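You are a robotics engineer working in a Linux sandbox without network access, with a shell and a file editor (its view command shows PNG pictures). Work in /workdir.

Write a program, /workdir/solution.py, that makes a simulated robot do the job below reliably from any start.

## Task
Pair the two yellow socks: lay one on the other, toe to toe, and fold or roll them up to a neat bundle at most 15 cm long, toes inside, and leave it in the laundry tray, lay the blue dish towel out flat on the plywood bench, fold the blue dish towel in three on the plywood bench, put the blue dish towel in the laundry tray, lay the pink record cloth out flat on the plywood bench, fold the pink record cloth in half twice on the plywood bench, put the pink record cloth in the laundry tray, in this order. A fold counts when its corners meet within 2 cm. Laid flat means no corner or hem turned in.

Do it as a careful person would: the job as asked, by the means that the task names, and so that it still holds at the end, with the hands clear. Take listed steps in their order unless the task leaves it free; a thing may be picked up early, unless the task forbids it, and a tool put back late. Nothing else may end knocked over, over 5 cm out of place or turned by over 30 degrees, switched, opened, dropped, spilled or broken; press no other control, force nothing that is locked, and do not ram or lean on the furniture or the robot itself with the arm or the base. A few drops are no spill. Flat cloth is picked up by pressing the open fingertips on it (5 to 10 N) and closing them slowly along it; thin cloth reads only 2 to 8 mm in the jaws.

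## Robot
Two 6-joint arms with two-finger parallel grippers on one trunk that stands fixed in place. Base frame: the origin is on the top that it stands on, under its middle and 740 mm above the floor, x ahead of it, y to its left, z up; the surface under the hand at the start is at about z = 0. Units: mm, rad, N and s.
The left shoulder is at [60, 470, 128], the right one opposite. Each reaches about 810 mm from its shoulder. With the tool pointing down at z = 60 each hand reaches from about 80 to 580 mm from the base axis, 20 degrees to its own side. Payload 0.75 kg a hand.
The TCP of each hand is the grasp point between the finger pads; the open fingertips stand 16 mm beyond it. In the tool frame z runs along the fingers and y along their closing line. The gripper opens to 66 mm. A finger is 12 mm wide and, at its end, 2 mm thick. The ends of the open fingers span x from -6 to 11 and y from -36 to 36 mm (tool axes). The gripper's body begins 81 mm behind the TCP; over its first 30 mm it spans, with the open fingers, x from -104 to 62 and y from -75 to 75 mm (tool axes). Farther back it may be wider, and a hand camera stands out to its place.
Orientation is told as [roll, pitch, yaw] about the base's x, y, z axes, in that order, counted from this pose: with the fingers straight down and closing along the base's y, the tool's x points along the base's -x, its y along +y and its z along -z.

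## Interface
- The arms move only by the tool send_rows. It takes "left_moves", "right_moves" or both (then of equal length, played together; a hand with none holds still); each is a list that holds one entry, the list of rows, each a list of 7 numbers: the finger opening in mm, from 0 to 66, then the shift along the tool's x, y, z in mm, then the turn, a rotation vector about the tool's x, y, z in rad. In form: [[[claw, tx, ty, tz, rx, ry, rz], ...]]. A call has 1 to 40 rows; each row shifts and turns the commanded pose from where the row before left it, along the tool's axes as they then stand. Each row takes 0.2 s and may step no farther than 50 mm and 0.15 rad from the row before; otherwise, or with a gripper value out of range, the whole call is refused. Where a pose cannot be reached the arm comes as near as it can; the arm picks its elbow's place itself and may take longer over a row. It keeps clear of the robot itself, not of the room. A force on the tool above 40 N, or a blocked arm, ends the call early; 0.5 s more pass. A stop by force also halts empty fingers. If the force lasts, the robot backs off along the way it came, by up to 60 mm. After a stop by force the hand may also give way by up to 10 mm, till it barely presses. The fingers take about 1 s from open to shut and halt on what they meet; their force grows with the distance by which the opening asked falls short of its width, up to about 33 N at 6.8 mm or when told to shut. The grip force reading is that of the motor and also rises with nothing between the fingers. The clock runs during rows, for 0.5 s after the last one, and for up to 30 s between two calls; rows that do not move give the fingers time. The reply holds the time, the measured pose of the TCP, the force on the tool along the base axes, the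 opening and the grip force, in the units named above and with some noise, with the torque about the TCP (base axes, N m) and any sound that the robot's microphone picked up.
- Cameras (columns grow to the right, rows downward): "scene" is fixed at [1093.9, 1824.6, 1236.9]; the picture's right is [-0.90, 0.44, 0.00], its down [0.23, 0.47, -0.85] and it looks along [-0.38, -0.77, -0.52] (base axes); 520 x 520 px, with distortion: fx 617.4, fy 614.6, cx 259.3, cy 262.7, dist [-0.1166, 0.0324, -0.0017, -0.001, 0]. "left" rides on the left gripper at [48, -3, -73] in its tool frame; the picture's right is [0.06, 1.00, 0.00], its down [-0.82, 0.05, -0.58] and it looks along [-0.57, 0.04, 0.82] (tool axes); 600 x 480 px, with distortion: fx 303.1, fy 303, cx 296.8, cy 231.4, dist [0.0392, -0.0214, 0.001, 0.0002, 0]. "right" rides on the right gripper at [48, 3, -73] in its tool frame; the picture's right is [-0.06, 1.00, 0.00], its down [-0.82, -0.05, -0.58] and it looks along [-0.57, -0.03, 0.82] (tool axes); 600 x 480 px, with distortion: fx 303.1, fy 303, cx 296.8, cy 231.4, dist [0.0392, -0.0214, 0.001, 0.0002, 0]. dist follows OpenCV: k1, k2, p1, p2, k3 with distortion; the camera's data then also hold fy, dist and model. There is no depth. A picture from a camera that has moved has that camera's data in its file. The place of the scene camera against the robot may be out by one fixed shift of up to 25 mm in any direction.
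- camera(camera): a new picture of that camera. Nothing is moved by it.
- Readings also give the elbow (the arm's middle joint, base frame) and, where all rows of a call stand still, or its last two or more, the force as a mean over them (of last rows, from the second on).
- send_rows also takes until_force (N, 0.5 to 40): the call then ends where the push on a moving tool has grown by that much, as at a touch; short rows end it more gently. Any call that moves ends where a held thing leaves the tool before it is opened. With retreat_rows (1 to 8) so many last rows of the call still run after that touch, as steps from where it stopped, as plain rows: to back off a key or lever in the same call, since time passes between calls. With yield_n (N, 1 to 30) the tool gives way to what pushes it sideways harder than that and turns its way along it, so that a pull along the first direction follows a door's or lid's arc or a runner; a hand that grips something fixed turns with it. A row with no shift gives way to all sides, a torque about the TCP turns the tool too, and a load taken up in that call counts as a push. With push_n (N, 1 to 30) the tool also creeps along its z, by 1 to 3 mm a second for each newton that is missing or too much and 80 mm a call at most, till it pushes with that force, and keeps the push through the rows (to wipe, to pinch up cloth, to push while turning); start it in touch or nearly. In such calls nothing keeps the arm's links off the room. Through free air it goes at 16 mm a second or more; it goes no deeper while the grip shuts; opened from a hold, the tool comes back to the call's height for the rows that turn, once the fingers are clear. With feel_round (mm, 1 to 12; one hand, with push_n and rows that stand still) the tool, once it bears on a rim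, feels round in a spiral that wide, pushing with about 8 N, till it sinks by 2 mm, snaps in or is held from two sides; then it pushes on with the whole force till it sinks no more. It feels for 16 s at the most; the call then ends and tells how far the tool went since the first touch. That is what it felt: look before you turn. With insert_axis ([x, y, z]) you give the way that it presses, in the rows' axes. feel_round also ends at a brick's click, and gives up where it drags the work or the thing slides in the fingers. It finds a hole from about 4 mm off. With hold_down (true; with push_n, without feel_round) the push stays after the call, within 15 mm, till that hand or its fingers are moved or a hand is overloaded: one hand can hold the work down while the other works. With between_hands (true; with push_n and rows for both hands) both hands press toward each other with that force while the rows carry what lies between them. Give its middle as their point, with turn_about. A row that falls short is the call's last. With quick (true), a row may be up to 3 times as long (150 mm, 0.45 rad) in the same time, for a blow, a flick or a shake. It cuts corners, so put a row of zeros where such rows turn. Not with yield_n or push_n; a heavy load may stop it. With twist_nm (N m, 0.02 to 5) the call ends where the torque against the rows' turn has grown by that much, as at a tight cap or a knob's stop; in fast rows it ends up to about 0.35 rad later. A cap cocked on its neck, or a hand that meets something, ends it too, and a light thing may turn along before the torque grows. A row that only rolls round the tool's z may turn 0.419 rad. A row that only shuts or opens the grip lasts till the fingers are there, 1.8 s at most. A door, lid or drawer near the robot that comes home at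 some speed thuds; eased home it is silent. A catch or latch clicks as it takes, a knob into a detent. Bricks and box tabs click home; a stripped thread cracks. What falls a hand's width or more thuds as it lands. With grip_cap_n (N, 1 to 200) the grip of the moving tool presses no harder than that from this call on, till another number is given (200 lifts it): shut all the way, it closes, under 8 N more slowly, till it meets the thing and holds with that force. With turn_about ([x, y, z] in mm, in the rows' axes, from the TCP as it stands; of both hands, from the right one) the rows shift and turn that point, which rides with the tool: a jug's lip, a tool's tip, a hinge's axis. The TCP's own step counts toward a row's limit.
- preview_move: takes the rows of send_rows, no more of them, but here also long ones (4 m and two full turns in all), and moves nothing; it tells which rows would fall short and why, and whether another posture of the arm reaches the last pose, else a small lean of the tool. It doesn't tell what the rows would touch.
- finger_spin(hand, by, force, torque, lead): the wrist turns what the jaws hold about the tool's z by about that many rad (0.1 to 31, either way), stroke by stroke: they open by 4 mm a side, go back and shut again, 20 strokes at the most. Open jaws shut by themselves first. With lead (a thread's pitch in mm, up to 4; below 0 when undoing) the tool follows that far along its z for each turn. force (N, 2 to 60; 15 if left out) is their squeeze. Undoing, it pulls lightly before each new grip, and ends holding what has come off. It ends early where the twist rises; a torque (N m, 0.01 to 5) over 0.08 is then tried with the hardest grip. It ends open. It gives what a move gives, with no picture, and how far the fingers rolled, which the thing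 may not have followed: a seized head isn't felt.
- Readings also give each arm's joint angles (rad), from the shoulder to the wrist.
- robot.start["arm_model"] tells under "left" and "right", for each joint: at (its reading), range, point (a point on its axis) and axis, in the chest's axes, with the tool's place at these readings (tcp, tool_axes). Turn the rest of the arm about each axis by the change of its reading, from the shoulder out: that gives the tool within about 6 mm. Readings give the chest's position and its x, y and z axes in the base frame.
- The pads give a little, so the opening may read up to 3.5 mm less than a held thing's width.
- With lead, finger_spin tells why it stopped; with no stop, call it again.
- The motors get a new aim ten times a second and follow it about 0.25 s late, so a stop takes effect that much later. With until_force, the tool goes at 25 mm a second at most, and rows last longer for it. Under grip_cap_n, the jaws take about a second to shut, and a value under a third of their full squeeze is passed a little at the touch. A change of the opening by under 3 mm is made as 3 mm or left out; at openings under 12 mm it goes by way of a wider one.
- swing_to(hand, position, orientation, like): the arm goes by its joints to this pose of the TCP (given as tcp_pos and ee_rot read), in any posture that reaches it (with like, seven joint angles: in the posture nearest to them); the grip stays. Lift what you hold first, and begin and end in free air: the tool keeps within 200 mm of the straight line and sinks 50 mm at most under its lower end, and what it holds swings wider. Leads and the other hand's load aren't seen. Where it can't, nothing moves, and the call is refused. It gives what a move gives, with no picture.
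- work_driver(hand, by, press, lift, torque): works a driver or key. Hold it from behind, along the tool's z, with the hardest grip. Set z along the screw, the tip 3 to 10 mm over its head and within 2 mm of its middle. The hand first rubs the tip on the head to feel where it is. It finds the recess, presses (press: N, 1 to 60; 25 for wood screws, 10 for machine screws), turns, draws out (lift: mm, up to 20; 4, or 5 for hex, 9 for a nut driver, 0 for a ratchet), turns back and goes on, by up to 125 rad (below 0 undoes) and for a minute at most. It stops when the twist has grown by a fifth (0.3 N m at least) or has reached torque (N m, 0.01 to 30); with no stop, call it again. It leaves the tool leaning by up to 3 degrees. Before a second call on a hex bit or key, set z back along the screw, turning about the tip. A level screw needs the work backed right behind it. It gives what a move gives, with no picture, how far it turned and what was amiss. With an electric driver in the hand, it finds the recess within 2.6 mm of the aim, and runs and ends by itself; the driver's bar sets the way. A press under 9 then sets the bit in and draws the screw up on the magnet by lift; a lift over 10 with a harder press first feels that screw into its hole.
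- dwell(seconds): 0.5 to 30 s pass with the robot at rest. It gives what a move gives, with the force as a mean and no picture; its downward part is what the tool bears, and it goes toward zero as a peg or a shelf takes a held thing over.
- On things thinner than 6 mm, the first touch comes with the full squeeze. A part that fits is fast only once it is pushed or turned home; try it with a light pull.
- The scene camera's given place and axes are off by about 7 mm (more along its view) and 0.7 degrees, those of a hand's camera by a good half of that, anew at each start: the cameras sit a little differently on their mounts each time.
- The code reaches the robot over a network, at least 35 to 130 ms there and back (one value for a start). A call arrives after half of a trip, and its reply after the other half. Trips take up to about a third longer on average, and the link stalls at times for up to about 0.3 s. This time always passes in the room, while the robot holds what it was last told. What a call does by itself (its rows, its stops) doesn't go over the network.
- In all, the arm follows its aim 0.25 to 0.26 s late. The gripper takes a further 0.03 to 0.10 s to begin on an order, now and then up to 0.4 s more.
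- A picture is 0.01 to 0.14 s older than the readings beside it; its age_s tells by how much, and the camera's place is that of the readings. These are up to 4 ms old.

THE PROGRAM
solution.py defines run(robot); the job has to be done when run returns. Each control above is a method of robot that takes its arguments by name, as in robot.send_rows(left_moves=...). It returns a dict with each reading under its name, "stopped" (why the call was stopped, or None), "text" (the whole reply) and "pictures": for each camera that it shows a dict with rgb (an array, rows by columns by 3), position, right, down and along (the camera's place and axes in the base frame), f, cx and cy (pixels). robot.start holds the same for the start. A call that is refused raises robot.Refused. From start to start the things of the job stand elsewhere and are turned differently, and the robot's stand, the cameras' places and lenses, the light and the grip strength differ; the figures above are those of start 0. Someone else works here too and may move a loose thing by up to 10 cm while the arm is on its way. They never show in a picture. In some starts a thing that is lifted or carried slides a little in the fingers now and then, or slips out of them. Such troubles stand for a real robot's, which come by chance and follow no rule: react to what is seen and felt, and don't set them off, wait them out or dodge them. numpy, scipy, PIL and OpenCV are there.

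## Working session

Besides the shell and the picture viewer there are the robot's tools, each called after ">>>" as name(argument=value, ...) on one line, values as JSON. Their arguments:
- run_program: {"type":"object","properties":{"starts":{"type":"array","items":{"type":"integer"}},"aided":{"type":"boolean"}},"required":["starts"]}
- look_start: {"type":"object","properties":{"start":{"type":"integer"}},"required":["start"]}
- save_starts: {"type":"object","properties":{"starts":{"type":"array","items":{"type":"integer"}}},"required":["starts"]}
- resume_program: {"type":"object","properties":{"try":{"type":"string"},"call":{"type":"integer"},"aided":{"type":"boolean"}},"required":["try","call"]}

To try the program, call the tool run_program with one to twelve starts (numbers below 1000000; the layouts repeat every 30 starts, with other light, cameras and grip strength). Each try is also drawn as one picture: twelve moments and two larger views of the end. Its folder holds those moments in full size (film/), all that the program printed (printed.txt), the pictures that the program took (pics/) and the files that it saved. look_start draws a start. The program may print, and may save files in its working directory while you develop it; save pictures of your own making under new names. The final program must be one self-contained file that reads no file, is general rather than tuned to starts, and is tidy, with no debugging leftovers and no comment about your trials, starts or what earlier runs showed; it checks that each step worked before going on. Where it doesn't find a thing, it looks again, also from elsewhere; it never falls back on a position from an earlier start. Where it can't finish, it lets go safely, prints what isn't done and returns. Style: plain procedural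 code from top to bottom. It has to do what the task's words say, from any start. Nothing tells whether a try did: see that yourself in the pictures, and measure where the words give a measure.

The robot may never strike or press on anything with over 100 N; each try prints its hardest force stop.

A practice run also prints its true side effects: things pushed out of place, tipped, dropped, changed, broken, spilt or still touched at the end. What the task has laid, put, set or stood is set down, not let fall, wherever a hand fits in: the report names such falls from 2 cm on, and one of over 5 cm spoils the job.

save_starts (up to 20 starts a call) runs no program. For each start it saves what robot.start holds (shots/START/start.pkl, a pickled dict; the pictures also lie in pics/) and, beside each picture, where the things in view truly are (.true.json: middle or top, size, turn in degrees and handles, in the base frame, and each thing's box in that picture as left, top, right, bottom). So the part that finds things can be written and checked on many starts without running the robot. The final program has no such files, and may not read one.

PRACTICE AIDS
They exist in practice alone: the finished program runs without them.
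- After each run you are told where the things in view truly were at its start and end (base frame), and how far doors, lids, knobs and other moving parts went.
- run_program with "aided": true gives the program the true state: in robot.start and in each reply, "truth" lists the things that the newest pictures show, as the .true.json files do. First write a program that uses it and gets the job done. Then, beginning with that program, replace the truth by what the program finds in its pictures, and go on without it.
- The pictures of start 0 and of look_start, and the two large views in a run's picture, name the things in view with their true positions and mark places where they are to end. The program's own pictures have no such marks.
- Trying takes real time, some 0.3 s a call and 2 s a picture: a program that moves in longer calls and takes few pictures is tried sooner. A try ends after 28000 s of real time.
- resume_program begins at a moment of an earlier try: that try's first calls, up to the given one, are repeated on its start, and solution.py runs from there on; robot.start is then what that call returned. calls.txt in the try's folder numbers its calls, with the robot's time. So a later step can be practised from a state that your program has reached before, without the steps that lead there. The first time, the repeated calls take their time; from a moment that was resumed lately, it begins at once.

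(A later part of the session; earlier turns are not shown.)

>>> run_program(starts=[0,1,2,3,4,5,9,10,11,12,13,14], aided=true)

```text
start 0: the program ran to its end; ended at 143 s after 127 calls; force stops 1, the hardest at 40 N; side effects: none; picture: runs/009_start0/film.png
truly, at the start (base frame, mm): wash tray top [488.0, 440.0, 4.0], turned 85.0 degrees; yellow sock middle [526.0, 7.0, 3.0], its own corners (two of the hem, then the upper outer ends) [[625.0, -149.0, 7.0], [449.0, -27.0, 2.0], [474.0, 195.0, 3.0], [548.0, 182.0, 6.0]], the middle of its top edge [546.0, -15.0, 3.0], 100% lying open; yellow sock middle [224.0, 130.0, 14.0], its own corners (two of the hem, then the upper outer ends) [[176.0, 158.0, 8.0], [275.0, 104.0, 1.0], [292.0, 151.0, 2.0], [279.0, 89.0, 13.0]], the middle of its top edge [192.0, 120.0, 22.0], 37% lying open; blue dish towel middle [578.0, -303.0, 24.0], its own corners [[550.0, -447.0, 1.0], [510.0, -336.0, 1.0], [518.0, -180.0, 1.0], [544.0, -315.0, 45.0]], 21% lying open; plywood bench top [310.0, 50.0, 0.0], turned 90.0 degrees; pink record cloth middle [371.0, -283.0, 16.0], its own corners [[416.0, -369.0, 1.0], [390.0, -295.0, 1.0], [405.0, -178.0, 1.0], [388.0, -298.0, 36.0]], 28% lying open; laundry tray middle [488.0, 440.0, 18.0], turned 85.0 degrees
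truly, at the end (base frame, mm): wash tray top [488.0, 440.0, 4.0], turned 85.0 degrees; yellow sock middle [526.0, 7.0, 3.0], its own corners (two of the hem, then the upper outer ends) [[625.0, -149.0, 6.0], [449.0, -27.0, 1.0], [474.0, 195.0, 2.0], [548.0, 182.0, 6.0]], the middle of its top edge [546.0, -15.0, 2.0], 100% lying open; yellow sock middle [224.0, 124.0, 11.0], its own corners (two of the hem, then the upper outer ends) [[176.0, 159.0, 8.0], [275.0, 87.0, 1.0], [299.0, 137.0, 2.0], [278.0, 76.0, 12.0]], the middle of its top edge [191.0, 118.0, 17.0], 41% lying open; blue dish towel middle [332.0, -71.0, 21.0], its own corners [[342.0, -96.0, 1.0], [251.0, -142.0, 1.0], [372.0, -33.0, 6.0], [357.0, 44.0, 1.0]], 22% lying open; plywood bench top [310.0, 50.0, 0.0], turned 90.0 degrees; pink record cloth middle [371.0, -283.0, 16.0], its own corners [[416.0, -369.0, 1.0], [390.0, -295.0, 1.0], [405.0, -178.0, 1.0], [388.0, -298.0, 36.0]], 28% lying open

start 1: the program ran to its end; ended at 47 s after 57 calls; force stops 2, the hardest at 40 N; side effects: wash cloth is still touched; picture: runs/009_start1/film.png
truly, at the start (base frame, mm): wash tray top [484.0, 447.0, 4.0], turned 89.0 degrees; yellow sock middle [315.0, 64.0, 3.0], its own corners (two of the hem, then the upper outer ends) [[381.0, -108.0, 6.0], [232.0, 45.0, 2.0], [302.0, 258.0, 2.0], [372.0, 230.0, 6.0]], the middle of its top edge [330.0, 37.0, 2.0], 100% lying open; yellow sock middle [182.0, 188.0, 14.0], its own corners (two of the hem, then the upper outer ends) [[134.0, 213.0, 8.0], [235.0, 166.0, 1.0], [249.0, 213.0, 2.0], [240.0, 151.0, 13.0]], the middle of its top edge [151.0, 176.0, 22.0], 38% lying open; blue dish towel middle [578.0, -303.0,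 24.0], its own corners [[550.0, -447.0, 1.0], [510.0, -336.0, 1.0], [518.0, -180.0, 1.0], [544.0, -315.0, 45.0]], 21% lying open; plywood bench top [310.0, 50.0, 0.0], turned 90.0 degrees; pink record cloth middle [273.0, -266.0, 16.0], its own corners [[313.0, -353.0, 1.0], [290.0, -291.0, 1.0], [306.0, -155.0, 1.0], [298.0, -281.0, 20.0]], 26% lying open; laundry tray middle [484.0, 447.0, 18.0], turned 89.0 degrees
truly, at the end (base frame, mm): wash tray top [484.0, 447.0, 4.0], turned 89.0 degrees; yellow sock middle [315.0, 64.0, 3.0], its own corners (two of the hem, then the upper outer ends) [[381.0, -108.0, 6.0], [232.0, 45.0, 2.0], [302.0, 258.0, 2.0], [372.0, 230.0, 6.0]], the middle of its top edge [330.0, 37.0, 2.0], 100% lying open; yellow sock middle [182.0, 188.0, 14.0], its own corners (two of the hem, then the upper outer ends) [[134.0, 213.0, 8.0], [235.0, 166.0, 1.0], [249.0, 213.0, 2.0], [240.0, 151.0, 13.0]], the middle of its top edge [151.0, 176.0, 22.0], 38% lying open; blue dish towel middle [578.0, -303.0, 24.0], its own corners [[550.0, -447.0, 1.0], [510.0, -336.0, 1.0], [518.0, -180.0, 1.0], [544.0, -315.0, 45.0]], 21% lying open; plywood bench top [310.0, 50.0, 0.0], turned 90.0 degrees; pink record cloth middle [293.0, -280.0, 39.0], its own corners [[213.0, -247.0, 1.0], [344.0, -264.0, 4.0], [362.0, -240.0, 1.0], [310.0, -283.0, 87.0]], 18% lying open
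crashed, see log

start 2: the program ran to its end; ended at 121 s after 88 calls; force stops 0; side effects: none; picture: runs/009_start2/film.png
truly, at the start (base frame, mm): wash tray top [403.0, 449.0, 4.0], turned 88.0 degrees; yellow sock middle [574.0, 43.0, 3.0], its own corners (two of the hem, then the upper outer ends) [[477.0, -115.0, 6.0], [652.0, 10.0, 2.0], [621.0, 232.0, 3.0], [547.0, 217.0, 6.0]], the middle of its top edge [555.0, 20.0, 2.0], 100% lying open; yellow sock middle [216.0, 204.0, 14.0], its own corners (two of the hem, then the upper outer ends) [[177.0, 242.0, 8.0], [259.0, 167.0, 1.0], [287.0, 208.0, 2.0], [260.0, 151.0, 13.0]], the middle of its top edge [182.0, 202.0, 22.0], 38% lying open; blue dish towel middle [578.0, -303.0, 24.0], its own corners [[550.0, -447.0, 1.0], [510.0, -336.0, 1.0], [518.0, -180.0, 1.0], [544.0, -315.0, 45.0]], 21% lying open; plywood bench top [310.0, 50.0, 0.0], turned 90.0 degrees; pink record cloth middle [297.0, -268.0, 14.0], its own corners [[346.0, -355.0, 1.0], [317.0, -284.0, 1.0], [329.0, -150.0, 1.0], [301.0, -263.0, 36.0]], 27% lying open; laundry tray middle [403.0, 449.0, 18.0], turned 88.0 degrees
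truly, at the end (base frame, mm): wash tray top [406.0, 455.0, 4.0], turned 87.0 degrees; yellow sock middle [471.0, 63.0, 11.0], its own corners (two of the hem, then the upper outer ends) [[460.0, 80.0, 12.0], [513.0, -30.0, 1.0], [490.0, 168.0, 9.0], [426.0, 155.0, 9.0]], the middle of its top edge [447.0, 18.0, 8.0], 49% lying open; yellow sock middle [232.0, 106.0, 7.0], its own corners (two of the hem, then the upper outer ends) [[210.0, 261.0, 6.0], [297.0, 97.0, 8.0], [203.0, -63.0, 2.0], [199.0, -7.0, 2.0]], the middle of its top edge [215.0, 135.0, 6.0], 79% lying open; blue dish towel middle [578.0, -303.0, 24.0], its own corners [[550.0, -447.0, 1.0], [510.0, -336.0, 1.0], [518.0, -180.0, 1.0], [544.0, -315.0, 45.0]], 21% lying open; plywood bench top [310.0, 50.0, 0.0], turned 90.0 degrees; pink record cloth middle [297.0, -268.0, 14.0], its own corners [[346.0, -355.0, 1.0], [317.0, -284.0, 1.0], [329.0, -150.0, 1.0], [301.0, -263.0, 36.0]], 27% lying open

start 3: the program ran to its end; ended at 154 s after 126 calls; force stops 2, the hardest at 40 N; side effects: none; picture: runs/009_start3/film.png
truly, at the start (base frame, mm): wash tray top [482.0, 432.0, 4.0], turned 89.0 degrees; yellow sock middle [574.0, 20.0, 3.0], its own corners (two of the hem, then the upper outer ends) [[475.0, 176.0, 6.0], [652.0, 54.0, 2.0], [625.0, -168.0, 3.0], [550.0, -154.0, 6.0]], the middle of its top edge [554.0, 43.0, 2.0], 100% lying open; yellow sock middle [196.0, 193.0, 14.0], its own corners (two of the hem, then the upper outer ends) [[148.0, 222.0, 7.0], [247.0, 167.0, 1.0], [264.0, 214.0, 2.0], [251.0, 152.0, 13.0]], the middle of its top edge [164.0, 183.0, 22.0], 38% lying open; blue dish towel middle [578.0, -303.0, 24.0], its own corners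 [[550.0, -447.0, 1.0], [510.0, -336.0, 1.0], [518.0, -180.0, 1.0], [544.0, -315.0, 45.0]], 21% lying open; plywood bench top [310.0, 50.0, 0.0], turned 90.0 degrees; pink record cloth middle [342.0, -282.0, 15.0], its own corners [[399.0, -364.0, 1.0], [377.0, -295.0, 1.0], [386.0, -165.0, 1.0], [351.0, -285.0, 37.0]], 32% lying open; laundry tray middle [482.0, 432.0, 18.0], turned 89.0 degrees
truly, at the end (base frame, mm): wash tray top [482.0, 432.0, 4.0], turned 89.0 degrees; yellow sock middle [573.0, 21.0, 3.0], its own corners (two of the hem, then the upper outer ends) [[475.0, 176.0, 6.0], [652.0, 54.0, 2.0], [617.0, -167.0, 3.0], [546.0, -148.0, 7.0]], the middle of its top edge [554.0, 43.0, 2.0], 100% lying open; yellow sock middle [195.0, 203.0, 12.0], its own corners (two of the hem, then the upper outer ends) [[146.0, 233.0, 8.0], [248.0, 170.0, 1.0], [270.0, 215.0, 2.0], [246.0, 155.0, 13.0]], the middle of its top edge [164.0, 196.0, 20.0], 40% lying open; blue dish towel middle [301.0, -6.0, 8.0], its own corners [[123.0, -18.0, 3.0], [152.0, 144.0, 14.0], [424.0, -64.0, 1.0], [381.0, -70.0, 1.0]], 51% lying open; plywood bench top [310.0, 50.0, 0.0], turned 90.0 degrees; pink record cloth middle [343.0, -281.0, 14.0], its own corners [[399.0, -364.0, 1.0], [377.0, -295.0, 1.0], [405.0, -172.0, 1.0], [353.0, -281.0, 35.0]], 33% lying open; laundry tray middle [482.0, 432.0, 18.0], turned 89.0 degrees
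truly, parts that move: teal mailer left inner wall turns from 90 (shut) to 0 (open) degrees: 0 at the start, 0 to 0 on the way, 0 at the end

start 4: the program ran to its end; ended at 62 s after 57 calls; force stops 0; side effects: wash cloth is still touched; picture: runs/009_start4/film.png
truly, at the start (base frame, mm): wash tray top [386.0, 456.0, 4.0], turned 91.0 degrees; yellow sock middle [575.0, 12.0, 3.0], its own corners (two of the hem, then the upper outer ends) [[501.0, -158.0, 6.0], [657.0, -9.0, 2.0], [594.0, 206.0, 2.0], [523.0, 180.0, 6.0]], the middle of its top edge [559.0, -14.0, 3.0], 100% lying open; yellow sock middle [182.0, 181.0, 14.0], its own corners (two of the hem, then the upper outer ends) [[131.0, 202.0, 7.0], [237.0, 165.0, 1.0], [246.0, 214.0, 2.0], [244.0, 151.0, 13.0]], the middle of its top edge [153.0, 166.0, 22.0], 39% lying open; blue dish towel middle [578.0, -303.0, 24.0], its own corners [[550.0, -447.0, 1.0], [510.0, -336.0, 1.0], [518.0, -180.0, 1.0], [544.0, -315.0, 45.0]], 21% lying open; plywood bench top [310.0, 50.0, 0.0], turned 90.0 degrees; pink record cloth middle [335.0, -289.0, 14.0], its own corners [[418.0, -360.0, 1.0], [374.0, -311.0, 1.0], [328.0, -147.0, 1.0], [316.0, -234.0, 29.0]], 32% lying open; laundry tray middle [386.0, 456.0, 18.0], turned 91.0 degrees
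truly, at the end (base frame, mm): wash tray top [386.0, 456.0, 4.0], turned 91.0 degrees; yellow sock middle [575.0, 12.0, 3.0], its own corners (two of the hem, then the upper outer ends) [[501.0, -158.0, 6.0], [657.0, -9.0, 2.0], [594.0, 206.0, 2.0], [523.0, 180.0, 6.0]], the middle of its top edge [559.0, -14.0, 3.0], 100% lying open; yellow sock middle [182.0, 181.0, 14.0], its own corners (two of the hem, then the upper outer ends) [[131.0, 202.0, 7.0], [237.0, 165.0, 1.0], [246.0, 214.0, 2.0], [244.0, 151.0, 13.0]], the middle of its top edge [153.0, 166.0, 22.0], 39% lying open; blue dish towel middle [578.0, -303.0, 24.0], its own corners [[550.0, -447.0, 1.0], [510.0, -336.0, 1.0], [518.0, -180.0, 1.0], [544.0, -315.0, 45.0]], 21% lying open; plywood bench top [310.0, 50.0, 0.0], turned 90.0 degrees; pink record cloth middle [267.0, -250.0, 42.0], its own corners [[227.0, -181.0, 1.0], [299.0, -172.0, 19.0], [312.0, -198.0, 44.0], [280.0, -292.0, 109.0]], 17% lying open
crashed, see log

start 5: the program ran to its end; ended at 116 s after 88 calls; force stops 0; side effects: none; picture: runs/009_start5/film.png
truly, at the start (base frame, mm): wash tray top [443.0, 432.0, 4.0], turned 87.0 degrees; yellow sock middle [524.0, 21.0, 3.0], its own corners (two of the hem, then the upper outer ends) [[427.0, 178.0, 6.0], [602.0, 54.0, 2.0], [572.0, -168.0, 3.0], [498.0, -154.0, 6.0]], the middle of its top edge [505.0, 44.0, 2.0], 100% lying open; yellow sock middle [117.0, 182.0, 14.0], its own corners (two of the hem, then the upper outer ends) [[78.0, 221.0, 8.0], [160.0, 144.0, 1.0], [188.0, 186.0, 2.0], [160.0, 129.0, 13.0]], the middle of its top edge [83.0, 180.0, 22.0], 37% lying open; blue dish towel middle [528.0, -303.0, 24.0], its own corners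 [[500.0, -447.0, 1.0], [460.0, -336.0, 1.0], [468.0, -180.0, 1.0], [494.0, -315.0, 45.0]], 21% lying open; plywood bench top [260.0, 50.0, 0.0], turned 90.0 degrees; pink record cloth middle [261.0, -319.0, 17.0], its own corners [[316.0, -392.0, 1.0], [273.0, -332.0, 1.0], [293.0, -203.0, 1.0], [304.0, -331.0, 21.0]], 26% lying open; laundry tray middle [443.0, 432.0, 18.0], turned 87.0 degrees
truly, at the end (base frame, mm): wash tray top [443.0, 432.0, 4.0], turned 87.0 degrees; yellow sock middle [485.0, -45.0, 9.0], its own corners (two of the hem, then the upper outer ends) [[433.0, -33.0, 15.0], [528.0, 39.0, 12.0], [518.0, -144.0, 5.0], [448.0, -129.0, 7.0]], the middle of its top edge [460.0, -24.0, 8.0], 48% lying open; yellow sock middle [215.0, 162.0, 11.0], its own corners (two of the hem, then the upper outer ends) [[275.0, 12.0, 8.0], [211.0, 166.0, 1.0], [218.0, 255.0, 2.0], [235.0, 236.0, 4.0]], the middle of its top edge [219.0, 149.0, 16.0], 54% lying open; blue dish towel middle [528.0, -303.0, 24.0], its own corners [[500.0, -447.0, 1.0], [460.0, -336.0, 1.0], [468.0, -180.0, 1.0], [494.0, -315.0, 45.0]], 21% lying open; plywood bench top [260.0, 50.0, 0.0], turned 90.0 degrees; pink record cloth middle [261.0, -319.0, 17.0], its own corners [[316.0, -392.0, 1.0], [273.0, -332.0, 1.0], [293.0, -203.0, 1.0], [304.0, -331.0, 21.0]], 26% lying open

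start 9: the program ran to its end; ended at 83 s after 68 calls; force stops 0; side effects: wash sock1 is still touched; wash dish is still touched; picture: runs/009_start9/film.png
truly, at the start (base frame, mm): wash tray top [444.0, 451.0, 4.0], turned 97.0 degrees; yellow sock middle [315.0, 40.0, 3.0], its own corners (two of the hem, then the upper outer ends) [[404.0, -123.0, 6.0], [235.0, 13.0, 2.0], [280.0, 232.0, 2.0], [353.0, 213.0, 6.0]], the middle of its top edge [333.0, 16.0, 2.0], 100% lying open; yellow sock middle [212.0, 234.0, 14.0], its own corners (two of the hem, then the upper outer ends) [[172.0, 271.0, 8.0], [256.0, 197.0, 1.0], [283.0, 239.0, 2.0], [257.0, 182.0, 13.0]], the middle of its top edge [178.0, 231.0, 22.0], 38% lying open; blue dish towel middle [578.0, -303.0, 24.0], its own corners [[550.0, -447.0, 1.0], [510.0, -336.0, 1.0], [518.0, -180.0, 1.0], [544.0, -315.0, 45.0]], 21% lying open; plywood bench top [310.0, 50.0, 0.0], turned 90.0 degrees; pink record cloth middle [341.0, -262.0, 16.0], its own corners [[390.0, -341.0, 1.0], [353.0, -278.0, 1.0], [363.0, -149.0, 1.0], [358.0, -271.0, 32.0]], 26% lying open; laundry tray middle [444.0, 451.0, 18.0], turned 97.0 degrees; teal mailer left inner wall middle [300.0, -428.0, -168.0], turned to 0.0 degrees (shut 90.0, open 0.0); teal mailer left front ear middle [381.0, -353.0, -168.0], turned to -0.0 degrees (shut 90.0, open 0.0); teal mailer left wall top middle [300.0, -396.0, -168.0], turned to 0.0 degrees (shut 90.0, open 0.0); teal mailer left outer wall middle [300.0, -363.0, -168.0], turned to -0.0 degrees (shut 90.0, open 0.0); teal mailer left back ear middle [219.0, -353.0, -168.0], turned to 0.0 degrees (shut 90.0, open 0.0); teal mailer front wall middle [382.0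, -250.0, -168.0], turned to 0.0 degrees (shut 90.0, open 0.0); teal mailer middle [300.0, -250.0, -168.0], turned 90.0 degrees
truly, at the end (base frame, mm): wash tray top [444.0, 451.0, 4.0], turned 97.0 degrees; yellow sock middle [276.0, 215.0, 167.0], its own corners (two of the hem, then the upper outer ends) [[302.0, 188.0, 16.0], [232.0, 211.0, 218.0], [296.0, 280.0, 179.0], [253.0, 252.0, 152.0]], the middle of its top edge [307.0, 202.0, 170.0], 22% lying open; yellow sock middle [212.0, 233.0, 13.0], its own corners (two of the hem, then the upper outer ends) [[172.0, 271.0, 8.0], [256.0, 197.0, 1.0], [284.0, 238.0, 2.0], [257.0, 181.0, 13.0]], the middle of its top edge [178.0, 231.0, 22.0], 38% lying open; blue dish towel middle [316.0, 125.0, 68.0], its own corners [[219.0, 199.0, 26.0], [269.0, 230.0, 275.0], [244.0, 70.0, 1.0], [352.0, -58.0, 1.0]], 28% lying open; plywood bench top [310.0, 50.0, 0.0], turned 90.0 degrees; pink record cloth middle [340.0, -261.0, 16.0], its own corners [[390.0, -341.0, 1.0], [353.0, -278.0, 1.0], [363.0, -149.0, 1.0], [369.0, -262.0, 29.0]], 27% lying open; teal mailer right outer wall middle [300.0, -137.0, -168.0], turned to -0.0 degrees (shut 90.0, open 0.0); teal mailer right front ear middle [381.0, -147.0, -168.0], turned to -0.0 degrees (shut 90.0, open 0.0); teal mailer right back ear middle [219.0, -147.0, -168.0], turned to 0.0 degrees (shut 90.0, open 0.0); teal mailer front wall middle [382.0, -250.0, -168.0], turned to 0.0 degrees (shut 90.0, open 0.0); teal mailer middle [300.0, -250.0, -168.0], turned 90.0 degrees; teal mailer right lid wing middle [137.0, -156.0, -168.0], turned to 0.0 degrees (shut 90.0, open 0.0); teal mailer back wall middle [218.0, -250.0, -168.0], turned to -0.0 degrees (shut 90.0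, open 0.0); laundry tray middle [444.0, 451.0, 18.0], turned 97.0 degrees; teal mailer lid middle [138.0, -250.0, -168.0], turned to -0.0 degrees (shut 90.0, open 0.0); teal mailer left front ear middle [381.0, -353.0, -168.0], turned to -0.0 degrees (shut 90.0, open 0.0)
truly, parts that move: teal mailer left inner wall turns from 90 (shut) to 0 (open) degrees: 0 at the start, 0 to 0 on the way, 0 at the end; teal mailer left front ear turns from 90 (shut) to 0 (open) degrees: -0 at the start, -0 to -0 on the way, -0 at the end; teal mailer left wall top turns from 90 (shut) to 0 (open) degrees: 0 at the start, 0 to 0 on the way, 0 at the end; teal mailer left outer wall turns from 90 (shut) to 0 (open) degrees: -0 at the start, -0 to -0 on the way, -0 at the end; teal mailer left back ear turns from 90 (shut) to 0 (open) degrees: 0 at the start, 0 to 0 on the way, 0 at the end; teal mailer front wall turns from 90 (shut) to 0 (open) degrees: 0 at the start, 0 to 0 on the way, 0 at the end; teal mailer right front ear turns from 90 (shut) to 0 (open) degrees: -0 at the start, -0 to -0 on the way, -0 at the end; teal mailer right outer wall turns from 90 (shut) to 0 (open) degrees: -0 at the start, -0 to -0 on the way, -0 at the end
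crashed, see log

start 10: the program ran to its end; ended at 58 s after 55 calls; force stops 1, the hardest at 40 N; side effects: wash cloth is still touched; picture: runs/009_start10/film.png
truly, at the start (base frame, mm): wash tray top [456.0, 435.0, 4.0], turned 86.0 degrees; yellow sock middle [525.0, 50.0, 3.0], its own corners (two of the hem, then the upper outer ends) [[597.0, -121.0, 6.0], [443.0, 30.0, 2.0], [507.0, 245.0, 3.0], [578.0, 218.0, 6.0]], the middle of its top edge [540.0, 25.0, 2.0], 100% lying open; yellow sock middle [237.0, 147.0, 14.0], its own corners (two of the hem, then the upper outer ends) [[184.0, 162.0, 8.0], [293.0, 135.0, 1.0], [298.0, 185.0, 2.0], [301.0, 122.0, 13.0]], the middle of its top edge [209.0, 130.0, 22.0], 38% lying open; blue dish towel middle [583.0, -313.0, 23.0], its own corners [[538.0, -447.0, 11.0], [513.0, -333.0, 1.0], [519.0, -211.0, 1.0], [560.0, -325.0, 29.0]], 22% lying open; plywood bench top [310.0, 50.0, 0.0], turned 90.0 degrees; pink record cloth middle [363.0, -304.0, 16.0], its own corners [[433.0, -381.0, 1.0], [389.0, -321.0, 1.0], [408.0, -197.0, 1.0], [407.0, -308.0, 18.0]], 29% lying open; laundry tray middle [456.0, 435.0, 18.0], turned 86.0 degrees
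truly, at the end (base frame, mm): wash tray top [456.0, 435.0, 4.0], turned 86.0 degrees; yellow sock middle [525.0, 50.0, 3.0], its own corners (two of the hem, then the upper outer ends) [[597.0, -121.0, 6.0], [443.0, 30.0, 2.0], [507.0, 245.0, 3.0], [578.0, 218.0, 6.0]], the middle of its top edge [540.0, 25.0, 2.0], 100% lying open; yellow sock middle [237.0, 147.0, 14.0], its own corners (two of the hem, then the upper outer ends) [[184.0, 162.0, 8.0], [293.0, 135.0, 1.0], [298.0, 185.0, 2.0], [301.0, 122.0, 13.0]], the middle of its top edge [209.0, 130.0, 22.0], 38% lying open; blue dish towel middle [583.0, -313.0, 23.0], its own corners [[538.0, -447.0, 11.0], [513.0, -333.0, 1.0], [519.0, -211.0, 1.0], [560.0, -325.0, 29.0]], 22% lying open; plywood bench top [310.0, 50.0, 0.0], turned 90.0 degrees; pink record cloth middle [276.0, -260.0, 30.0], its own corners [[324.0, -162.0, 1.0], [274.0, -194.0, 6.0], [331.0, -212.0, 45.0], [310.0, -277.0, 20.0]], 20% lying open
crashed, see log

start 11: the program ran to its end; ended at 124 s after 89 calls; force stops 0; side effects: none; picture: runs/009_start11/film.png
truly, at the start (base frame, mm): wash tray top [451.0, 423.0, 4.0], turned 92.0 degrees; yellow sock middle [265.0, 73.0, 3.0], its own corners (two of the hem, then the upper outer ends) [[343.0, 241.0, 6.0], [184.0, 96.0, 2.0], [241.0, -121.0, 3.0], [312.0, -97.0, 6.0]], the middle of its top edge [281.0, 98.0, 2.0], 100% lying open; yellow sock middle [164.0, 257.0, 14.0], its own corners (two of the hem, then the upper outer ends) [[121.0, 291.0, 8.0], [212.0, 225.0, 1.0], [234.0, 270.0, 2.0], [214.0, 210.0, 13.0]], the middle of its top edge [131.0, 252.0, 22.0], 38% lying open; blue dish towel middle [528.0, -303.0, 24.0], its own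 corners [[500.0, -447.0, 1.0], [460.0, -336.0, 1.0], [468.0, -180.0, 1.0], [494.0, -315.0, 45.0]], 21% lying open; plywood bench top [260.0, 50.0, 0.0], turned 90.0 degrees; pink record cloth middle [216.0, -293.0, 16.0], its own corners [[269.0, -380.0, 1.0], [242.0, -315.0, 1.0], [228.0, -174.0, 1.0], [219.0, -305.0, 47.0]], 30% lying open; laundry tray middle [451.0, 423.0, 18.0], turned 92.0 degrees
truly, at the end (base frame, mm): wash tray top [451.0, 423.0, 4.0], turned 92.0 degrees; yellow sock middle [383.0, -43.0, 9.0], its own corners (two of the hem, then the upper outer ends) [[416.0, -53.0, 40.0], [346.0, 55.0, 7.0], [354.0, -155.0, 5.0], [424.0, -139.0, 4.0]], the middle of its top edge [407.0, 12.0, 11.0], 54% lying open; yellow sock middle [223.0, 106.0, 9.0], its own corners (two of the hem, then the upper outer ends) [[243.0, -46.0, 10.0], [186.0, 118.0, 14.0], [244.0, 263.0, 25.0], [250.0, 222.0, 13.0]], the middle of its top edge [236.0, 76.0, 10.0], 63% lying open; blue dish towel middle [528.0, -303.0, 24.0], its own corners [[500.0, -447.0, 1.0], [460.0, -336.0, 1.0], [468.0, -180.0, 1.0], [494.0, -315.0, 45.0]], 21% lying open; plywood bench top [260.0, 50.0, 0.0], turned 90.0 degrees; pink record cloth middle [217.0, -295.0, 15.0], its own corners [[269.0, -380.0, 1.0], [242.0, -315.0, 1.0], [239.0, -181.0, 1.0], [220.0, -304.0, 48.0]], 29% lying open

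start 12: the program ran to its end; ended at 32 s after 31 calls; force stops 0; side effects: none; picture: runs/009_start12/film.png
truly, at the start (base frame, mm): wash tray top [473.0, 428.0, 4.0], turned 81.0 degrees; yellow sock middle [315.0, 44.0, 3.0], its own corners (two of the hem, then the upper outer ends) [[406.0, -118.0, 6.0], [236.0, 15.0, 2.0], [277.0, 235.0, 3.0], [350.0, 216.0, 6.0]], the middle of its top edge [334.0, 20.0, 2.0], 100% lying open; yellow sock middle [190.0, 164.0, 14.0], its own corners (two of the hem, then the upper outer ends) [[139.0, 182.0, 8.0], [245.0, 149.0, 1.0], [253.0, 198.0, 2.0], [253.0, 135.0, 13.0]], the middle of its top edge [161.0, 148.0, 22.0], 38% lying open; blue dish towel middle [588.0, -308.0, 20.0], its own corners [[504.0, -436.0, 1.0], [505.0, -330.0, 1.0], [524.0, -198.0, 1.0], [713.0, -245.0, 1.0]], 26% lying open; plywood bench top [310.0, 50.0, 0.0], turned 90.0 degrees; pink record cloth middle [371.0, -327.0, 19.0], its own corners [[425.0, -409.0, 1.0], [389.0, -344.0, 1.0], [380.0, -206.0, 1.0], [395.0, -341.0, 47.0]], 25% lying open; laundry tray middle [473.0, 428.0, 18.0], turned 81.0 degrees
truly, at the end (base frame, mm): wash tray top [473.0, 428.0, 4.0], turned 81.0 degrees; yellow sock middle [315.0, 44.0, 3.0], its own corners (two of the hem, then the upper outer ends) [[406.0, -118.0, 6.0], [236.0, 15.0, 2.0], [277.0, 235.0, 3.0], [350.0, 216.0, 6.0]], the middle of its top edge [334.0, 20.0, 2.0], 100% lying open; yellow sock middle [190.0, 164.0, 14.0], its own corners (two of the hem, then the upper outer ends) [[139.0, 182.0, 8.0], [245.0, 149.0, 1.0], [253.0, 198.0, 2.0], [253.0, 135.0, 13.0]], the middle of its top edge [161.0, 148.0, 22.0], 38% lying open; blue dish towel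 middle [590.0, -308.0, 16.0], its own corners [[519.0, -439.0, 11.0], [502.0, -337.0, 2.0], [524.0, -202.0, 1.0], [715.0, -248.0, 1.0]], 25% lying open; plywood bench top [310.0, 50.0, 0.0], turned 90.0 degrees; pink record cloth middle [371.0, -327.0, 19.0], its own corners [[425.0, -409.0, 1.0], [389.0, -344.0, 1.0], [380.0, -206.0, 1.0], [395.0, -341.0, 47.0]], 25% lying open; teal mailer left inner wall middle [300.0, -428.0, -168.0], turned to 0.0 degrees (shut 90.0, open 0.0); laundry tray middle [473.0, 428.0, 18.0], turned 81.0 degrees
truly, parts that move: teal mailer left inner wall turns from 90 (shut) to 0 (open) degrees: 0 at the start, 0 to 0 on the way, 0 at the end
crashed, see log

start 13: the program ran to its end; ended at 41 s after 40 calls; force stops 2, the hardest at 40 N; side effects: wash cloth is still touched; picture: runs/009_start13/film.png
truly, at the start (base frame, mm): wash tray top [415.0, 445.0, 4.0], turned 80.0 degrees; yellow sock middle [365.0, 35.0, 3.0], its own corners (two of the hem, then the upper outer ends) [[277.0, 198.0, 6.0], [445.0, 62.0, 2.0], [399.0, -157.0, 3.0], [327.0, -137.0, 7.0]], the middle of its top edge [347.0, 59.0, 2.0], 100% lying open; yellow sock middle [205.0, 112.0, 13.0], its own corners (two of the hem, then the upper outer ends) [[155.0, 134.0, 7.0], [259.0, 93.0, 1.0], [270.0, 142.0, 2.0], [266.0, 78.0, 12.0]], the middle of its top edge [175.0, 99.0, 22.0], 38% lying open; blue dish towel middle [578.0, -303.0, 24.0], its own corners [[550.0, -447.0, 1.0], [510.0, -336.0, 1.0], [518.0, -180.0, 1.0], [544.0, -315.0, 45.0]], 21% lying open; plywood bench top [310.0, 50.0, 0.0], turned 90.0 degrees; pink record cloth middle [357.0, -270.0, 18.0], its own corners [[412.0, -351.0, 1.0],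 [387.0, -287.0, 1.0], [376.0, -149.0, 7.0], [377.0, -267.0, 34.0]], 27% lying open; laundry tray middle [415.0, 445.0, 18.0], turned 80.0 degrees
truly, at the end (base frame, mm): wash tray top [415.0, 445.0, 4.0], turned 80.0 degrees; yellow sock middle [365.0, 35.0, 3.0], its own corners (two of the hem, then the upper outer ends) [[277.0, 198.0, 6.0], [445.0, 62.0, 2.0], [399.0, -157.0, 3.0], [327.0, -137.0, 7.0]], the middle of its top edge [347.0, 59.0, 2.0], 100% lying open; yellow sock middle [205.0, 112.0, 13.0], its own corners (two of the hem, then the upper outer ends) [[155.0, 134.0, 7.0], [259.0, 93.0, 1.0], [270.0, 142.0, 2.0], [266.0, 78.0, 12.0]], the middle of its top edge [175.0, 99.0, 22.0], 38% lying open; blue dish towel middle [578.0, -303.0, 24.0], its own corners [[550.0, -447.0, 1.0], [510.0, -336.0, 1.0], [518.0, -180.0, 1.0], [544.0, -315.0, 45.0]], 21% lying open; plywood bench top [310.0, 50.0, 0.0], turned 90.0 degrees; pink record cloth middle [279.0, -275.0, 49.0], its own corners [[304.0, -283.0, 1.0], [312.0, -238.0, 19.0], [338.0, -248.0, 1.0], [290.0, -252.0, 109.0]], 15% lying open
crashed, see log

start 14: the program ran to its end; ended at 109 s after 88 calls; force stops 1, the hardest at 47 N; side effects: none; picture: runs/009_start14/film.png
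truly, at the start (base frame, mm): wash tray top [458.0, 423.0, 4.0], turned 85.0 degrees; yellow sock middle [315.0, 43.0, 3.0], its own corners (two of the hem, then the upper outer ends) [[398.0, 209.0, 6.0], [234.0, 68.0, 2.0], [285.0, -150.0, 3.0], [358.0, -128.0, 6.0]], the middle of its top edge [332.0, 68.0, 2.0], 100% lying open; yellow sock middle [174.0, 229.0, 14.0], its own corners (two of the hem, then the upper outer ends) [[120.0, 243.0, 8.0], [230.0, 218.0, 1.0], [233.0, 268.0, 2.0], [238.0, 205.0, 13.0]], the middle of its top edge [145.0, 211.0, 22.0], 38% lying open; blue dish towel middle [578.0, -303.0, 24.0], its own corners [[550.0, -447.0, 1.0], [510.0, -336.0, 1.0], [518.0, -180.0, 1.0], [544.0, -315.0, 45.0]], 21% lying open; plywood bench top [310.0, 50.0, 0.0], turned 90.0 degrees; pink record cloth middle [284.0, -319.0, 14.0], its own corners [[351.0, -399.0, 1.0], [307.0, -339.0, 1.0], [303.0, -169.0, 1.0], [323.0, -340.0, 29.0]], 33% lying open; laundry tray middle [458.0, 423.0, 18.0], turned 85.0 degrees; teal mailer left inner wall middle [300.0, -428.0, -168.0], turned to 0.0 degrees (shut 90.0, open 0.0)
truly, at the end (base frame, mm): wash tray top [458.0, 423.0, 4.0], turned 85.0 degrees; yellow sock middle [339.0, -37.0, 9.0], its own corners (two of the hem, then the upper outer ends) [[397.0, -43.0, 15.0], [302.0, 53.0, 18.0], [324.0, -143.0, 6.0], [389.0, -118.0, 4.0]], the middle of its top edge [353.0, 0.0, 8.0], 48% lying open; yellow sock middle [204.0, 107.0, 10.0], its own corners (two of the hem, then the upper outer ends) [[236.0, 260.0, 17.0], [238.0, 83.0, 1.0], [190.0, -44.0, 2.0], [210.0, -52.0, 14.0]], the middle of its top edge [186.0, 139.0, 10.0], 67% lying open; blue dish towel middle [578.0, -303.0, 24.0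], its own corners [[550.0, -447.0, 1.0], [510.0, -336.0, 1.0], [518.0, -180.0, 1.0], [544.0, -315.0, 45.0]], 21% lying open; plywood bench top [310.0, 50.0, 0.0], turned 90.0 degrees; pink record cloth middle [284.0, -319.0, 14.0], its own corners [[351.0, -399.0, 1.0], [307.0, -339.0, 1.0], [303.0, -169.0, 1.0], [323.0, -340.0, 29.0]], 33% lying open
truly, parts that move: teal mailer left inner wall turns from 90 (shut) to 0 (open) degrees: 0 at the start, 0 to 0 on the way, 0 at the end
```

```bash
cd /workdir; for s in 0 3 9; do echo == $s; grep -E "RES|GiveUp|TRUE blue" runs/009_start$s/log.txt | grep -v stretch | sed 's/TRUE blue dish towel//; s/\.0\b//g; s/array//g' | cut -c1-235; grep stretch runs/009_start$s/log.txt | tail -4; done
```

```text
== 0
RES pinch 50 0 {'right': 'err=[4. 2.] z=6/-6 F=13.2 slide=[ 3. -3.] 3.8/33 dt=2.3 -> 3.2/32.4 '}
     c [274, -209, 56] own [[290, -294, 20], [249, -153, 1], [240, -140, 1], [263, -265, 166]] open 0.21 top 166
RES pinch 50 0 {'left': 'err=[ 3. -6.] z=10/-6 F=13 slide=[-2. -3.] 3.6/4.1 dt=5.7 -> 1/33.5 '}
RES tip 2 (50, 25, 0, 0) {'left': True} [ 240. -140.    1.] -> [ 219. -109.    1.] hand [ 251. -160.   35.]
RES stopped stopped in row 9 (left hand): the force on the tool passed its limit at 40 N (the readings are from after the stop); the commanded pose is now the measured one ['1/33', '3.2/32.6']
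     c [266, 194, 106] own [[241, 25, 1], [311, 174, 13], [255, 257, 225], [226, 176, 82]] open 0.2 top 286
RES pinch 50 0 {'right': 'err=[24. -6.] z=3/-6 F=11.3 slide=[0. 1.] 0.8/32.3 dt=1.7 -> 0.8/32.4 '}
RES tip 0 (50, 25, 0, 0) {'right': True} [241.  25.   1.] -> [224.  47.  68.] hand [242.  48.  40.]
     c [234, 81, 240] own [[229, -181, 274], [235, 6, 113], [213, 239, 241], [303, 131, 159]] open 0.19 top 300
     c [402, 122, 13] own [[486, -49, 6], [277, 30, 1], [394, 267, 5], [385, 139, 1]] open 0.4 top 62
RES pinch 50 0 {'right': 'err=[1. 3.] z=7/-6 F=9.1 slide=[ 3. -2.] 4.4/10.6 dt=5.6 -> 3.4/6.4 '}
RES tip 3 (50, 25, 0, 0) {'right': True} [385. 139.   1.] -> [382. 141.   1.] hand [402. 121.  39.]
RES size [0, 128.37834708392222, 264.3369062389889, 329.12155809062403]
RES held [(([581., 130., 400.]), [-2.6, -6.2, -4.4], '1/33.2'), (([567., -44., 399.]), [1.4, 7.8, -1.7], '4/8.8')]
RES stopped stopped in row 15 (left hand): the held thing left the tool; the commanded pose is now the measured one ['0/25.3', '2.4/33']
RES laid
     c [332, -72, 21] own [[342, -96, 1], [251, -142, 1], [372, -33, 7], [357, 44, 1]] open 0.22 top 68
RES pinch 50 1 {'left': 'err=[91. 77.] z=118/-26 F=0.5 slide=[-1.  1.] 0/25.6 dt=3.4 -> 0/26.5 STOP', 'right': 'err=[ 96. -94.] z=122/-26 F=1 slide=[0. 0.] 0/24.6 dt=3.4 -> 0/24.7 STOP'}
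RES two (50, 25, 1.57, 1) {'left': False, 'right': False}
     c [332, -72, 21] own [[342, -96, 1], [251, -142, 1], [372, -33, 7], [357, 44, 1]] open 0.22 top 68
RES laid
     c [332, -71, 21] own [[342, -96, 1], [251, -142, 1], [372, -33, 6], [357, 44, 1]] open 0.22 top 67
RES pinch 36 2 {'left': 'err=[19. 38.] z=144/-26 F=-5.9 slide=[ 1. -1.] 0/25.9 dt=1.3 -> 0/25.6 STOP', 'right': 'err=[ 27. -14.] z=152/-11 F=10.6 slide=[-0. -0.] 0/25.7 dt=1.3 -> 0/26 STOP'}
RES two (36, 18, 0, 2) {'left': False, 'right': False}
     c [332, -71, 21] own [[342, -96, 1], [251, -142, 1], [372, -33, 6], [357, 44, 1]] open 0.22 top 67
RES laid
     c [332, -71, 21] own [[342, -96, 1], [251, -142, 1], [372, -33, 6], [357, 44, 1]] open 0.22 top 67
RES pinch 36 3 {'left': 'err=[88. 69.] z=110/-21 F=1.2 slide=[-1.  1.] 0/24.9 dt=2 -> 0/24.7 STOP', 'right': 'err=[ 94. -95.] z=108/-26 F=2.3 slide=[0. 0.] 0/22.8 dt=2 -> 0/23.1 STOP'}
RES two (36, 18, 1.57, 3) {'left': False, 'right': False}
     c [332, -71, 21] own [[342, -96, 1], [251, -142, 1], [372, -33, 6], [357, 44, 1]] open 0.22 top 67
RES laid
     c [332, -71, 21] own [[342, -96, 1], [251, -142, 1], [372, -33, 6], [357, 44, 1]] open 0.22 top 67
RES stretch 380 375 [-7.1, 9.5] ['0.8/32.7', '0.6/32.6']
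RES stretch 400 391 [-9.0, 11.1] ['0.8/33.1', '0.8/33.2']
RES stretch 420 404 [-11.8, 13.6] ['1.0/33.0', '1.0/33.4']
RES stretch 440 416 [-16.4, 17.2] ['1.0/33.1', '1.2/33.3']
== 3
RES pinch 50 1 {'right': 'err=[4. 3.] z=4/-6 F=9.2 slide=[-0. -2.] 8.7/5.7 dt=8.2 -> 8.2/4.1 '}
     c [295, -123, 42] own [[296, 14, 1], [263, 79, 2], [263, -305, 82], [267, -288, 86]] open 0.39 top 171
RES pinch 50 1 {'left': 'err=[ 2. -1.] z=1/-6 F=12.3 slide=[4. 2.] 2.5/15.3 dt=8.1 -> 2.5/14.8 '}
RES tip 1 (50, 25, 1.57, 1) {'left': True} [263.  79.   2.] -> [252.  75.  49.] hand [266.  58.  46.]
     c [308, 112, 82] own [[222, 225, 24], [262, 227, 265], [292, 92, 1], [320, -15, 2]] open 0.25 top 277
RES pinch 50 1 {'right': 'err=[0. 2.] z=2/-11 F=8.4 slide=[ 0. -0.] 6.7/4.3 dt=8.1 -> 2.1/28 '}
RES tip 3 (50, 25, 1.57, 1) {'right': True} [320. -15.   2.] -> [316.  -5.   1.] hand [316.   6.  45.]
     c [233, 0, 235] own [[184, 121, 103], [225, 246, 281], [227, -105, 169], [238, -206, 192]] open 0.23 top 293
     c [402, 21, 9] own [[237, 133, 1], [420, 245, 43], [341, -83, 1], [388, -195, 2]] open 0.58 top 56
RES pinch 50 1 {'right': 'err=[2. 1.] z=5/-6 F=8.1 slide=[ 1. -1.] 2.5/28.1 dt=3.6 -> 2.3/28.4 '}
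RES tip 0 (50, 25, 1.57, 1) {'right': True} [237. 133.   1.] -> [241. 140.  52.] hand [260. 117.  45.]
RES size [0, 218.62525014279572, 339.98382314457257, 443.0632009093059]
RES held [(([583., 136., 399.]), [-3.1, -1.4, -5.4], '2.5/28'), (([582., -59., 400.]), [7.4, 9.7, 3.4], '2.5/28')]
RES laid
     c [301, -9, 8] own [[153, -14, 9], [151, 139, 17], [424, -64, 1], [381, -70, 1]] open 0.48 top 45
RES pinch 36 2 {'left': 'err=[28. 16.] z=58/-26 F=4.1 slide=[ 1. -1.] 0/22 dt=1.4 -> 0/21.6 STOP', 'right': 'err=[ 19. -18.] z=85/-26 F=-2.1 slide=[ 1. -1.] 0/21.9 dt=1.4 -> 0/21.6 STOP'}
RES two (36, 18, 0, 2) {'left': False, 'right': False}
     c [301, -9, 8] own [[153, -14, 9], [151, 139, 17], [424, -64, 1], [381, -70, 1]] open 0.48 top 45
RES laid
     c [301, -9, 8] own [[153, -14, 9], [151, 139, 17], [424, -64, 1], [381, -70, 1]] open 0.48 top 45
RES pinch 36 3 {'left': 'err=[-121.   60.] z=0/-21 F=17.1 slide=[7. 8.] 0/22.4 dt=2 -> 0/22.7 ', 'right': 'err=[-98.  35.] z=13/-26 F=1.1 slide=[0. 1.] 0/21.7 dt=2 -> 0/21.7 '}
RES two (36, 18, 1.57, 3) {'left': False, 'right': False}
     c [301, -9, 8] own [[153, -14, 9], [151, 139, 17], [424, -64, 1], [381, -70, 1]] open 0.48 top 45
RES laid
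     c [301, -6, 8] own [[123, -18, 3], [152, 144, 14], [424, -64, 1], [381, -70, 1]] open 0.51 top 45
RES pinch 66 0 {'left': 'err=[72. 64.] z=75/-26 F=-0.8 slide=[-1. -1.] 0/19.9 dt=1.8 -> 0/19.9 STOP', 'right': 'err=[ 59. -54.] z=97/-16 F=6.7 slide=[-5.  5.] 0/15.4 dt=1.8 -> 0/15.5 STOP'}
RES two (66, 22, 1.57, 0) {'left': False, 'right': False}
     c [301, -6, 8] own [[123, -18, 3], [152, 144, 14], [424, -64, 1], [381, -70, 1]] open 0.51 top 45
RES laid
     c [301, -6, 8] own [[123, -18, 3], [152, 144, 14], [424, -64, 1], [381, -70, 1]] open 0.51 top 45
RES stretch 360 355 [-5.6, 7.9] ['2.5/15.4', '2.1/27.4']
RES stretch 380 371 [-7.5, 9.3] ['2.5/14.8', '2.1/27.9']
RES stretch 400 385 [-10.9, 11.9] ['2.7/15.2', '2.1/27.8']
RES stretch 420 396 [-14.8, 17.0] ['2.5/28.8', '2.1/27.8']
== 9
RES pinch 50 3 {'right': 'err=[6. 2.] z=6/-6 F=12 slide=[ 4. -7.] 13.8/19.4 dt=2.3 -> 12.9/17.6 '}
     c [312, -89, 38] own [[273, 57, 5], [261, 117, 5], [290, -286, 16], [263, -218, 50]] open 0.35 top 141
RES pinch 36 3 {'left': 'err=[ 2. -2.] z=4/-6 F=14.8 slide=[6. 2.] 3.9/20.2 dt=2 -> 3.7/20 '}
RES tip 1 (36, 18, 1.57, 3) {'left': True} [261. 117.   5.] -> [261. 117.  60.] hand [266. 102.  49.]
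     c [317, 123, 69] own [[220, 201, 26], [270, 230, 274], [263, 82, 1], [355, -59, 1]] open 0.28 top 274
RES pinch 36 3 {'right': 'err=[5. 0.] z=4/-6 F=15.7 slide=[-7.  4.] 0/14.5 dt=2.2 -> 0/14 '}
RES tip 3 (36, 18, 1.57, 3) {'right': False} [355. -59.   1.] -> [353. -56.   1.] hand [350. -45.  41.]
RES pinch 36 3 {'right': 'err=[4. 1.] z=3/-6 F=15.5 slide=[-3.  2.] 5/3.5 dt=6.6 -> 0/15.8 STOP'}
RES tip 3 (36, 18, 1.57, 3) {'right': False} [353. -56.   1.] -> [351. -58.   1.] hand [347. -32.  47.]
RES pinch 36 3 {'right': 'err=[1. 2.] z=3/-6 F=8.8 slide=[-1.  1.] 7/3.9 dt=6.6 -> 0/13.1 STOP'}
RES tip 3 (36, 18, 1.57, 3) {'right': False} [351. -58.   1.] -> [352. -58.   1.] hand [342. -25.  46.]
    raise GiveUp('tip')
<run_path>.GiveUp: tip
```

```bash
cd /workdir; for s in 1 4 10 13 12; do echo == $s; grep -E "RES|GiveUp" runs/009_start$s/log.txt | grep -v stretch | sed 's/\.0\b//g; s/array//g' | cut -c1-200; done; grep -h -A3 CAL runs/009_start[0-2]/log.txt | cut -c1-250 | head -3
```

```text
== 1
RES pinch 50 0 {'right': 'err=[6. 3.] z=3/-6 F=20.1 slide=[-1.  4.] 8.1/20.5 dt=1.7 -> 3.2/5.3 '}
RES pinch 50 0 {'left': 'err=[ 9. 13.] z=120/-6 F=7.9 slide=[-0. -1.] 0/17.1 dt=1.6 -> 0/16.7 STOP'}
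RES tip 2 (50, 25, 0, 0) {'left': False} [ 343. -204.   17.] -> [ 348. -214.   13.] hand [ 331. -205.  118.]
RES pinch 50 0 {'left': 'err=[10. 25.] z=114/-6 F=17.3 slide=[ 0. -0.] 0/23.7 dt=1.9 -> 0/23.4 STOP'}
RES tip 2 (50, 25, 0, 0) {'left': False} [ 349. -218.   10.] -> [ 350. -220.    9.] hand [ 332. -212.  114.]
RES pinch 50 0 {'left': 'err=[23.  6.] z=105/-6 F=15.7 slide=[ 1. -0.] 0/24.2 dt=1.4 -> 0/23.9 STOP'}
RES tip 2 (50, 25, 0, 0) {'left': False} [ 351. -222.    7.] -> [ 362. -240.    1.] hand [ 340. -239.  105.]
    raise GiveUp('tip')
<run_path>.GiveUp: tip
== 4
RES pinch 50 1 {'right': 'err=[4. 1.] z=2/-6 F=11 slide=[1. 1.] 7.9/4.2 dt=7.8 -> 2.2/20.2 '}
RES pinch 50 1 {'left': 'err=[  5. -17.] z=48/-6 F=23.7 slide=[0. 2.] 0/19.6 dt=3.5 -> 0/19.1 STOP'}
RES tip 0 (50, 25, 1.57, 1) {'left': False} [ 229. -174.    1.] -> [ 228. -177.    1.] hand [ 241. -198.   49.]
RES pinch 50 1 {'left': 'err=[ 11. -20.] z=53/-6 F=19.1 slide=[1. 1.] 0/19.8 dt=2.7 -> 0/19.3 STOP'}
RES tip 0 (50, 25, 1.57, 1) {'left': False} [ 228. -177.    1.] -> [ 227. -179.    1.] hand [ 247. -207.   53.]
RES pinch 50 1 {'left': 'err=[ 12. -19.] z=54/-6 F=24.9 slide=[0. 1.] 0/19 dt=3.5 -> 0/19.5 STOP'}
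RES tip 0 (50, 25, 1.57, 1) {'left': False} [ 227. -179.    1.] -> [ 227. -181.    1.] hand [ 252. -214.   51.]
    raise GiveUp('tip')
<run_path>.GiveUp: tip
== 10
RES pinch 50 3 {'right': 'err=[4. 0.] z=2/-6 F=10 slide=[ 2. -2.] 5.2/5.9 dt=6.6 -> 4.2/3.2 '}
RES pinch 36 3 {'left': 'err=[ -8. -10.] z=55/-11 F=26.4 slide=[-0.  0.] 0/19 dt=1.9 -> 0/18.7 '}
RES tip 0 (36, 18, 1.57, 3) {'left': False} [ 316. -154.    1.] -> [ 323. -160.    1.] hand [ 306. -173.   56.]
RES pinch 36 3 {'left': 'err=[ 2. -6.] z=48/-6 F=22.4 slide=[0. 0.] 0/18.4 dt=2 -> 0/18.5 '}
RES tip 0 (36, 18, 1.57, 3) {'left': False} [ 323. -160.    1.] -> [ 324. -162.    1.] hand [ 315. -183.   51.]
RES pinch 36 3 {'left': 'err=[-4. -8.] z=55/-6 F=27.3 slide=[-1.  1.] 0/19.4 dt=1.8 -> 0/18.6 '}
RES tip 0 (36, 18, 1.57, 3) {'left': False} [ 324. -162.    1.] -> [ 324. -162.    1.] hand [ 313. -193.   61.]
    raise GiveUp('tip')
<run_path>.GiveUp: tip
== 13
RES pinch 50 0 {'right': 'err=[2. 2.] z=2/-6 F=12.9 slide=[0. 4.] 4.2/18.1 dt=2.4 -> 3.4/32.9 '}
RES pinch 66 0 {'left': 'err=[ 20. -22.] z=62/-11 F=24.1 slide=[-0.  0.] 0/24.7 dt=2 -> 0/24.2 '}
RES tip 2 (66, 22, 1.57, 0) {'left': False} [ 329. -222.   16.] -> [ 343. -251.    1.] hand [ 325. -229.   62.]
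    raise GiveUp('the %s hand cannot reach %s' % (hand, np.round(p[:3])))
<run_path>.GiveUp: the left hand cannot reach [ 310. -276.   -6.]
== 12
RES pinch 50 0 {'right': 'err=[5. 3.] z=4/-6 F=11.1 slide=[-2.  6.] 2.8/4 dt=5.6 -> 0/25.6 STOP'}
    raise GiveUp('the %s hand cannot reach %s' % (hand, np.round(xy)))
<run_path>.GiveUp: the left hand cannot reach [ 536. -221.]
CAL {'left': array([-0.  , -0.  , -0.  ,  0.01,  0.  ,  0.04,  0.29,  0.47, -0.81, -0.01,  0.01, -0.01]), 'right': array([ 0.01, -0.  , -0.  , -0.01,  0.  ,  0.06, -0.7 ,  1.39, -0.75, -0.  ,  0.02, -0.01])} 1.68991939
[22] rows=3 t=12.3 real=47  | l [304. 397. 299.] [-0.01 -0.01 -0.01] lag[ 4. -2. -1.] Fz=3.8 op=66.0/0.0
[23] rows=7 t=14.2 real=51  | r [ 580. -304.   81.] [ 0.31 -0.    0.  ] lag[ 2. -2.  3.] Fz=1.5 op=50.0/0.1
```

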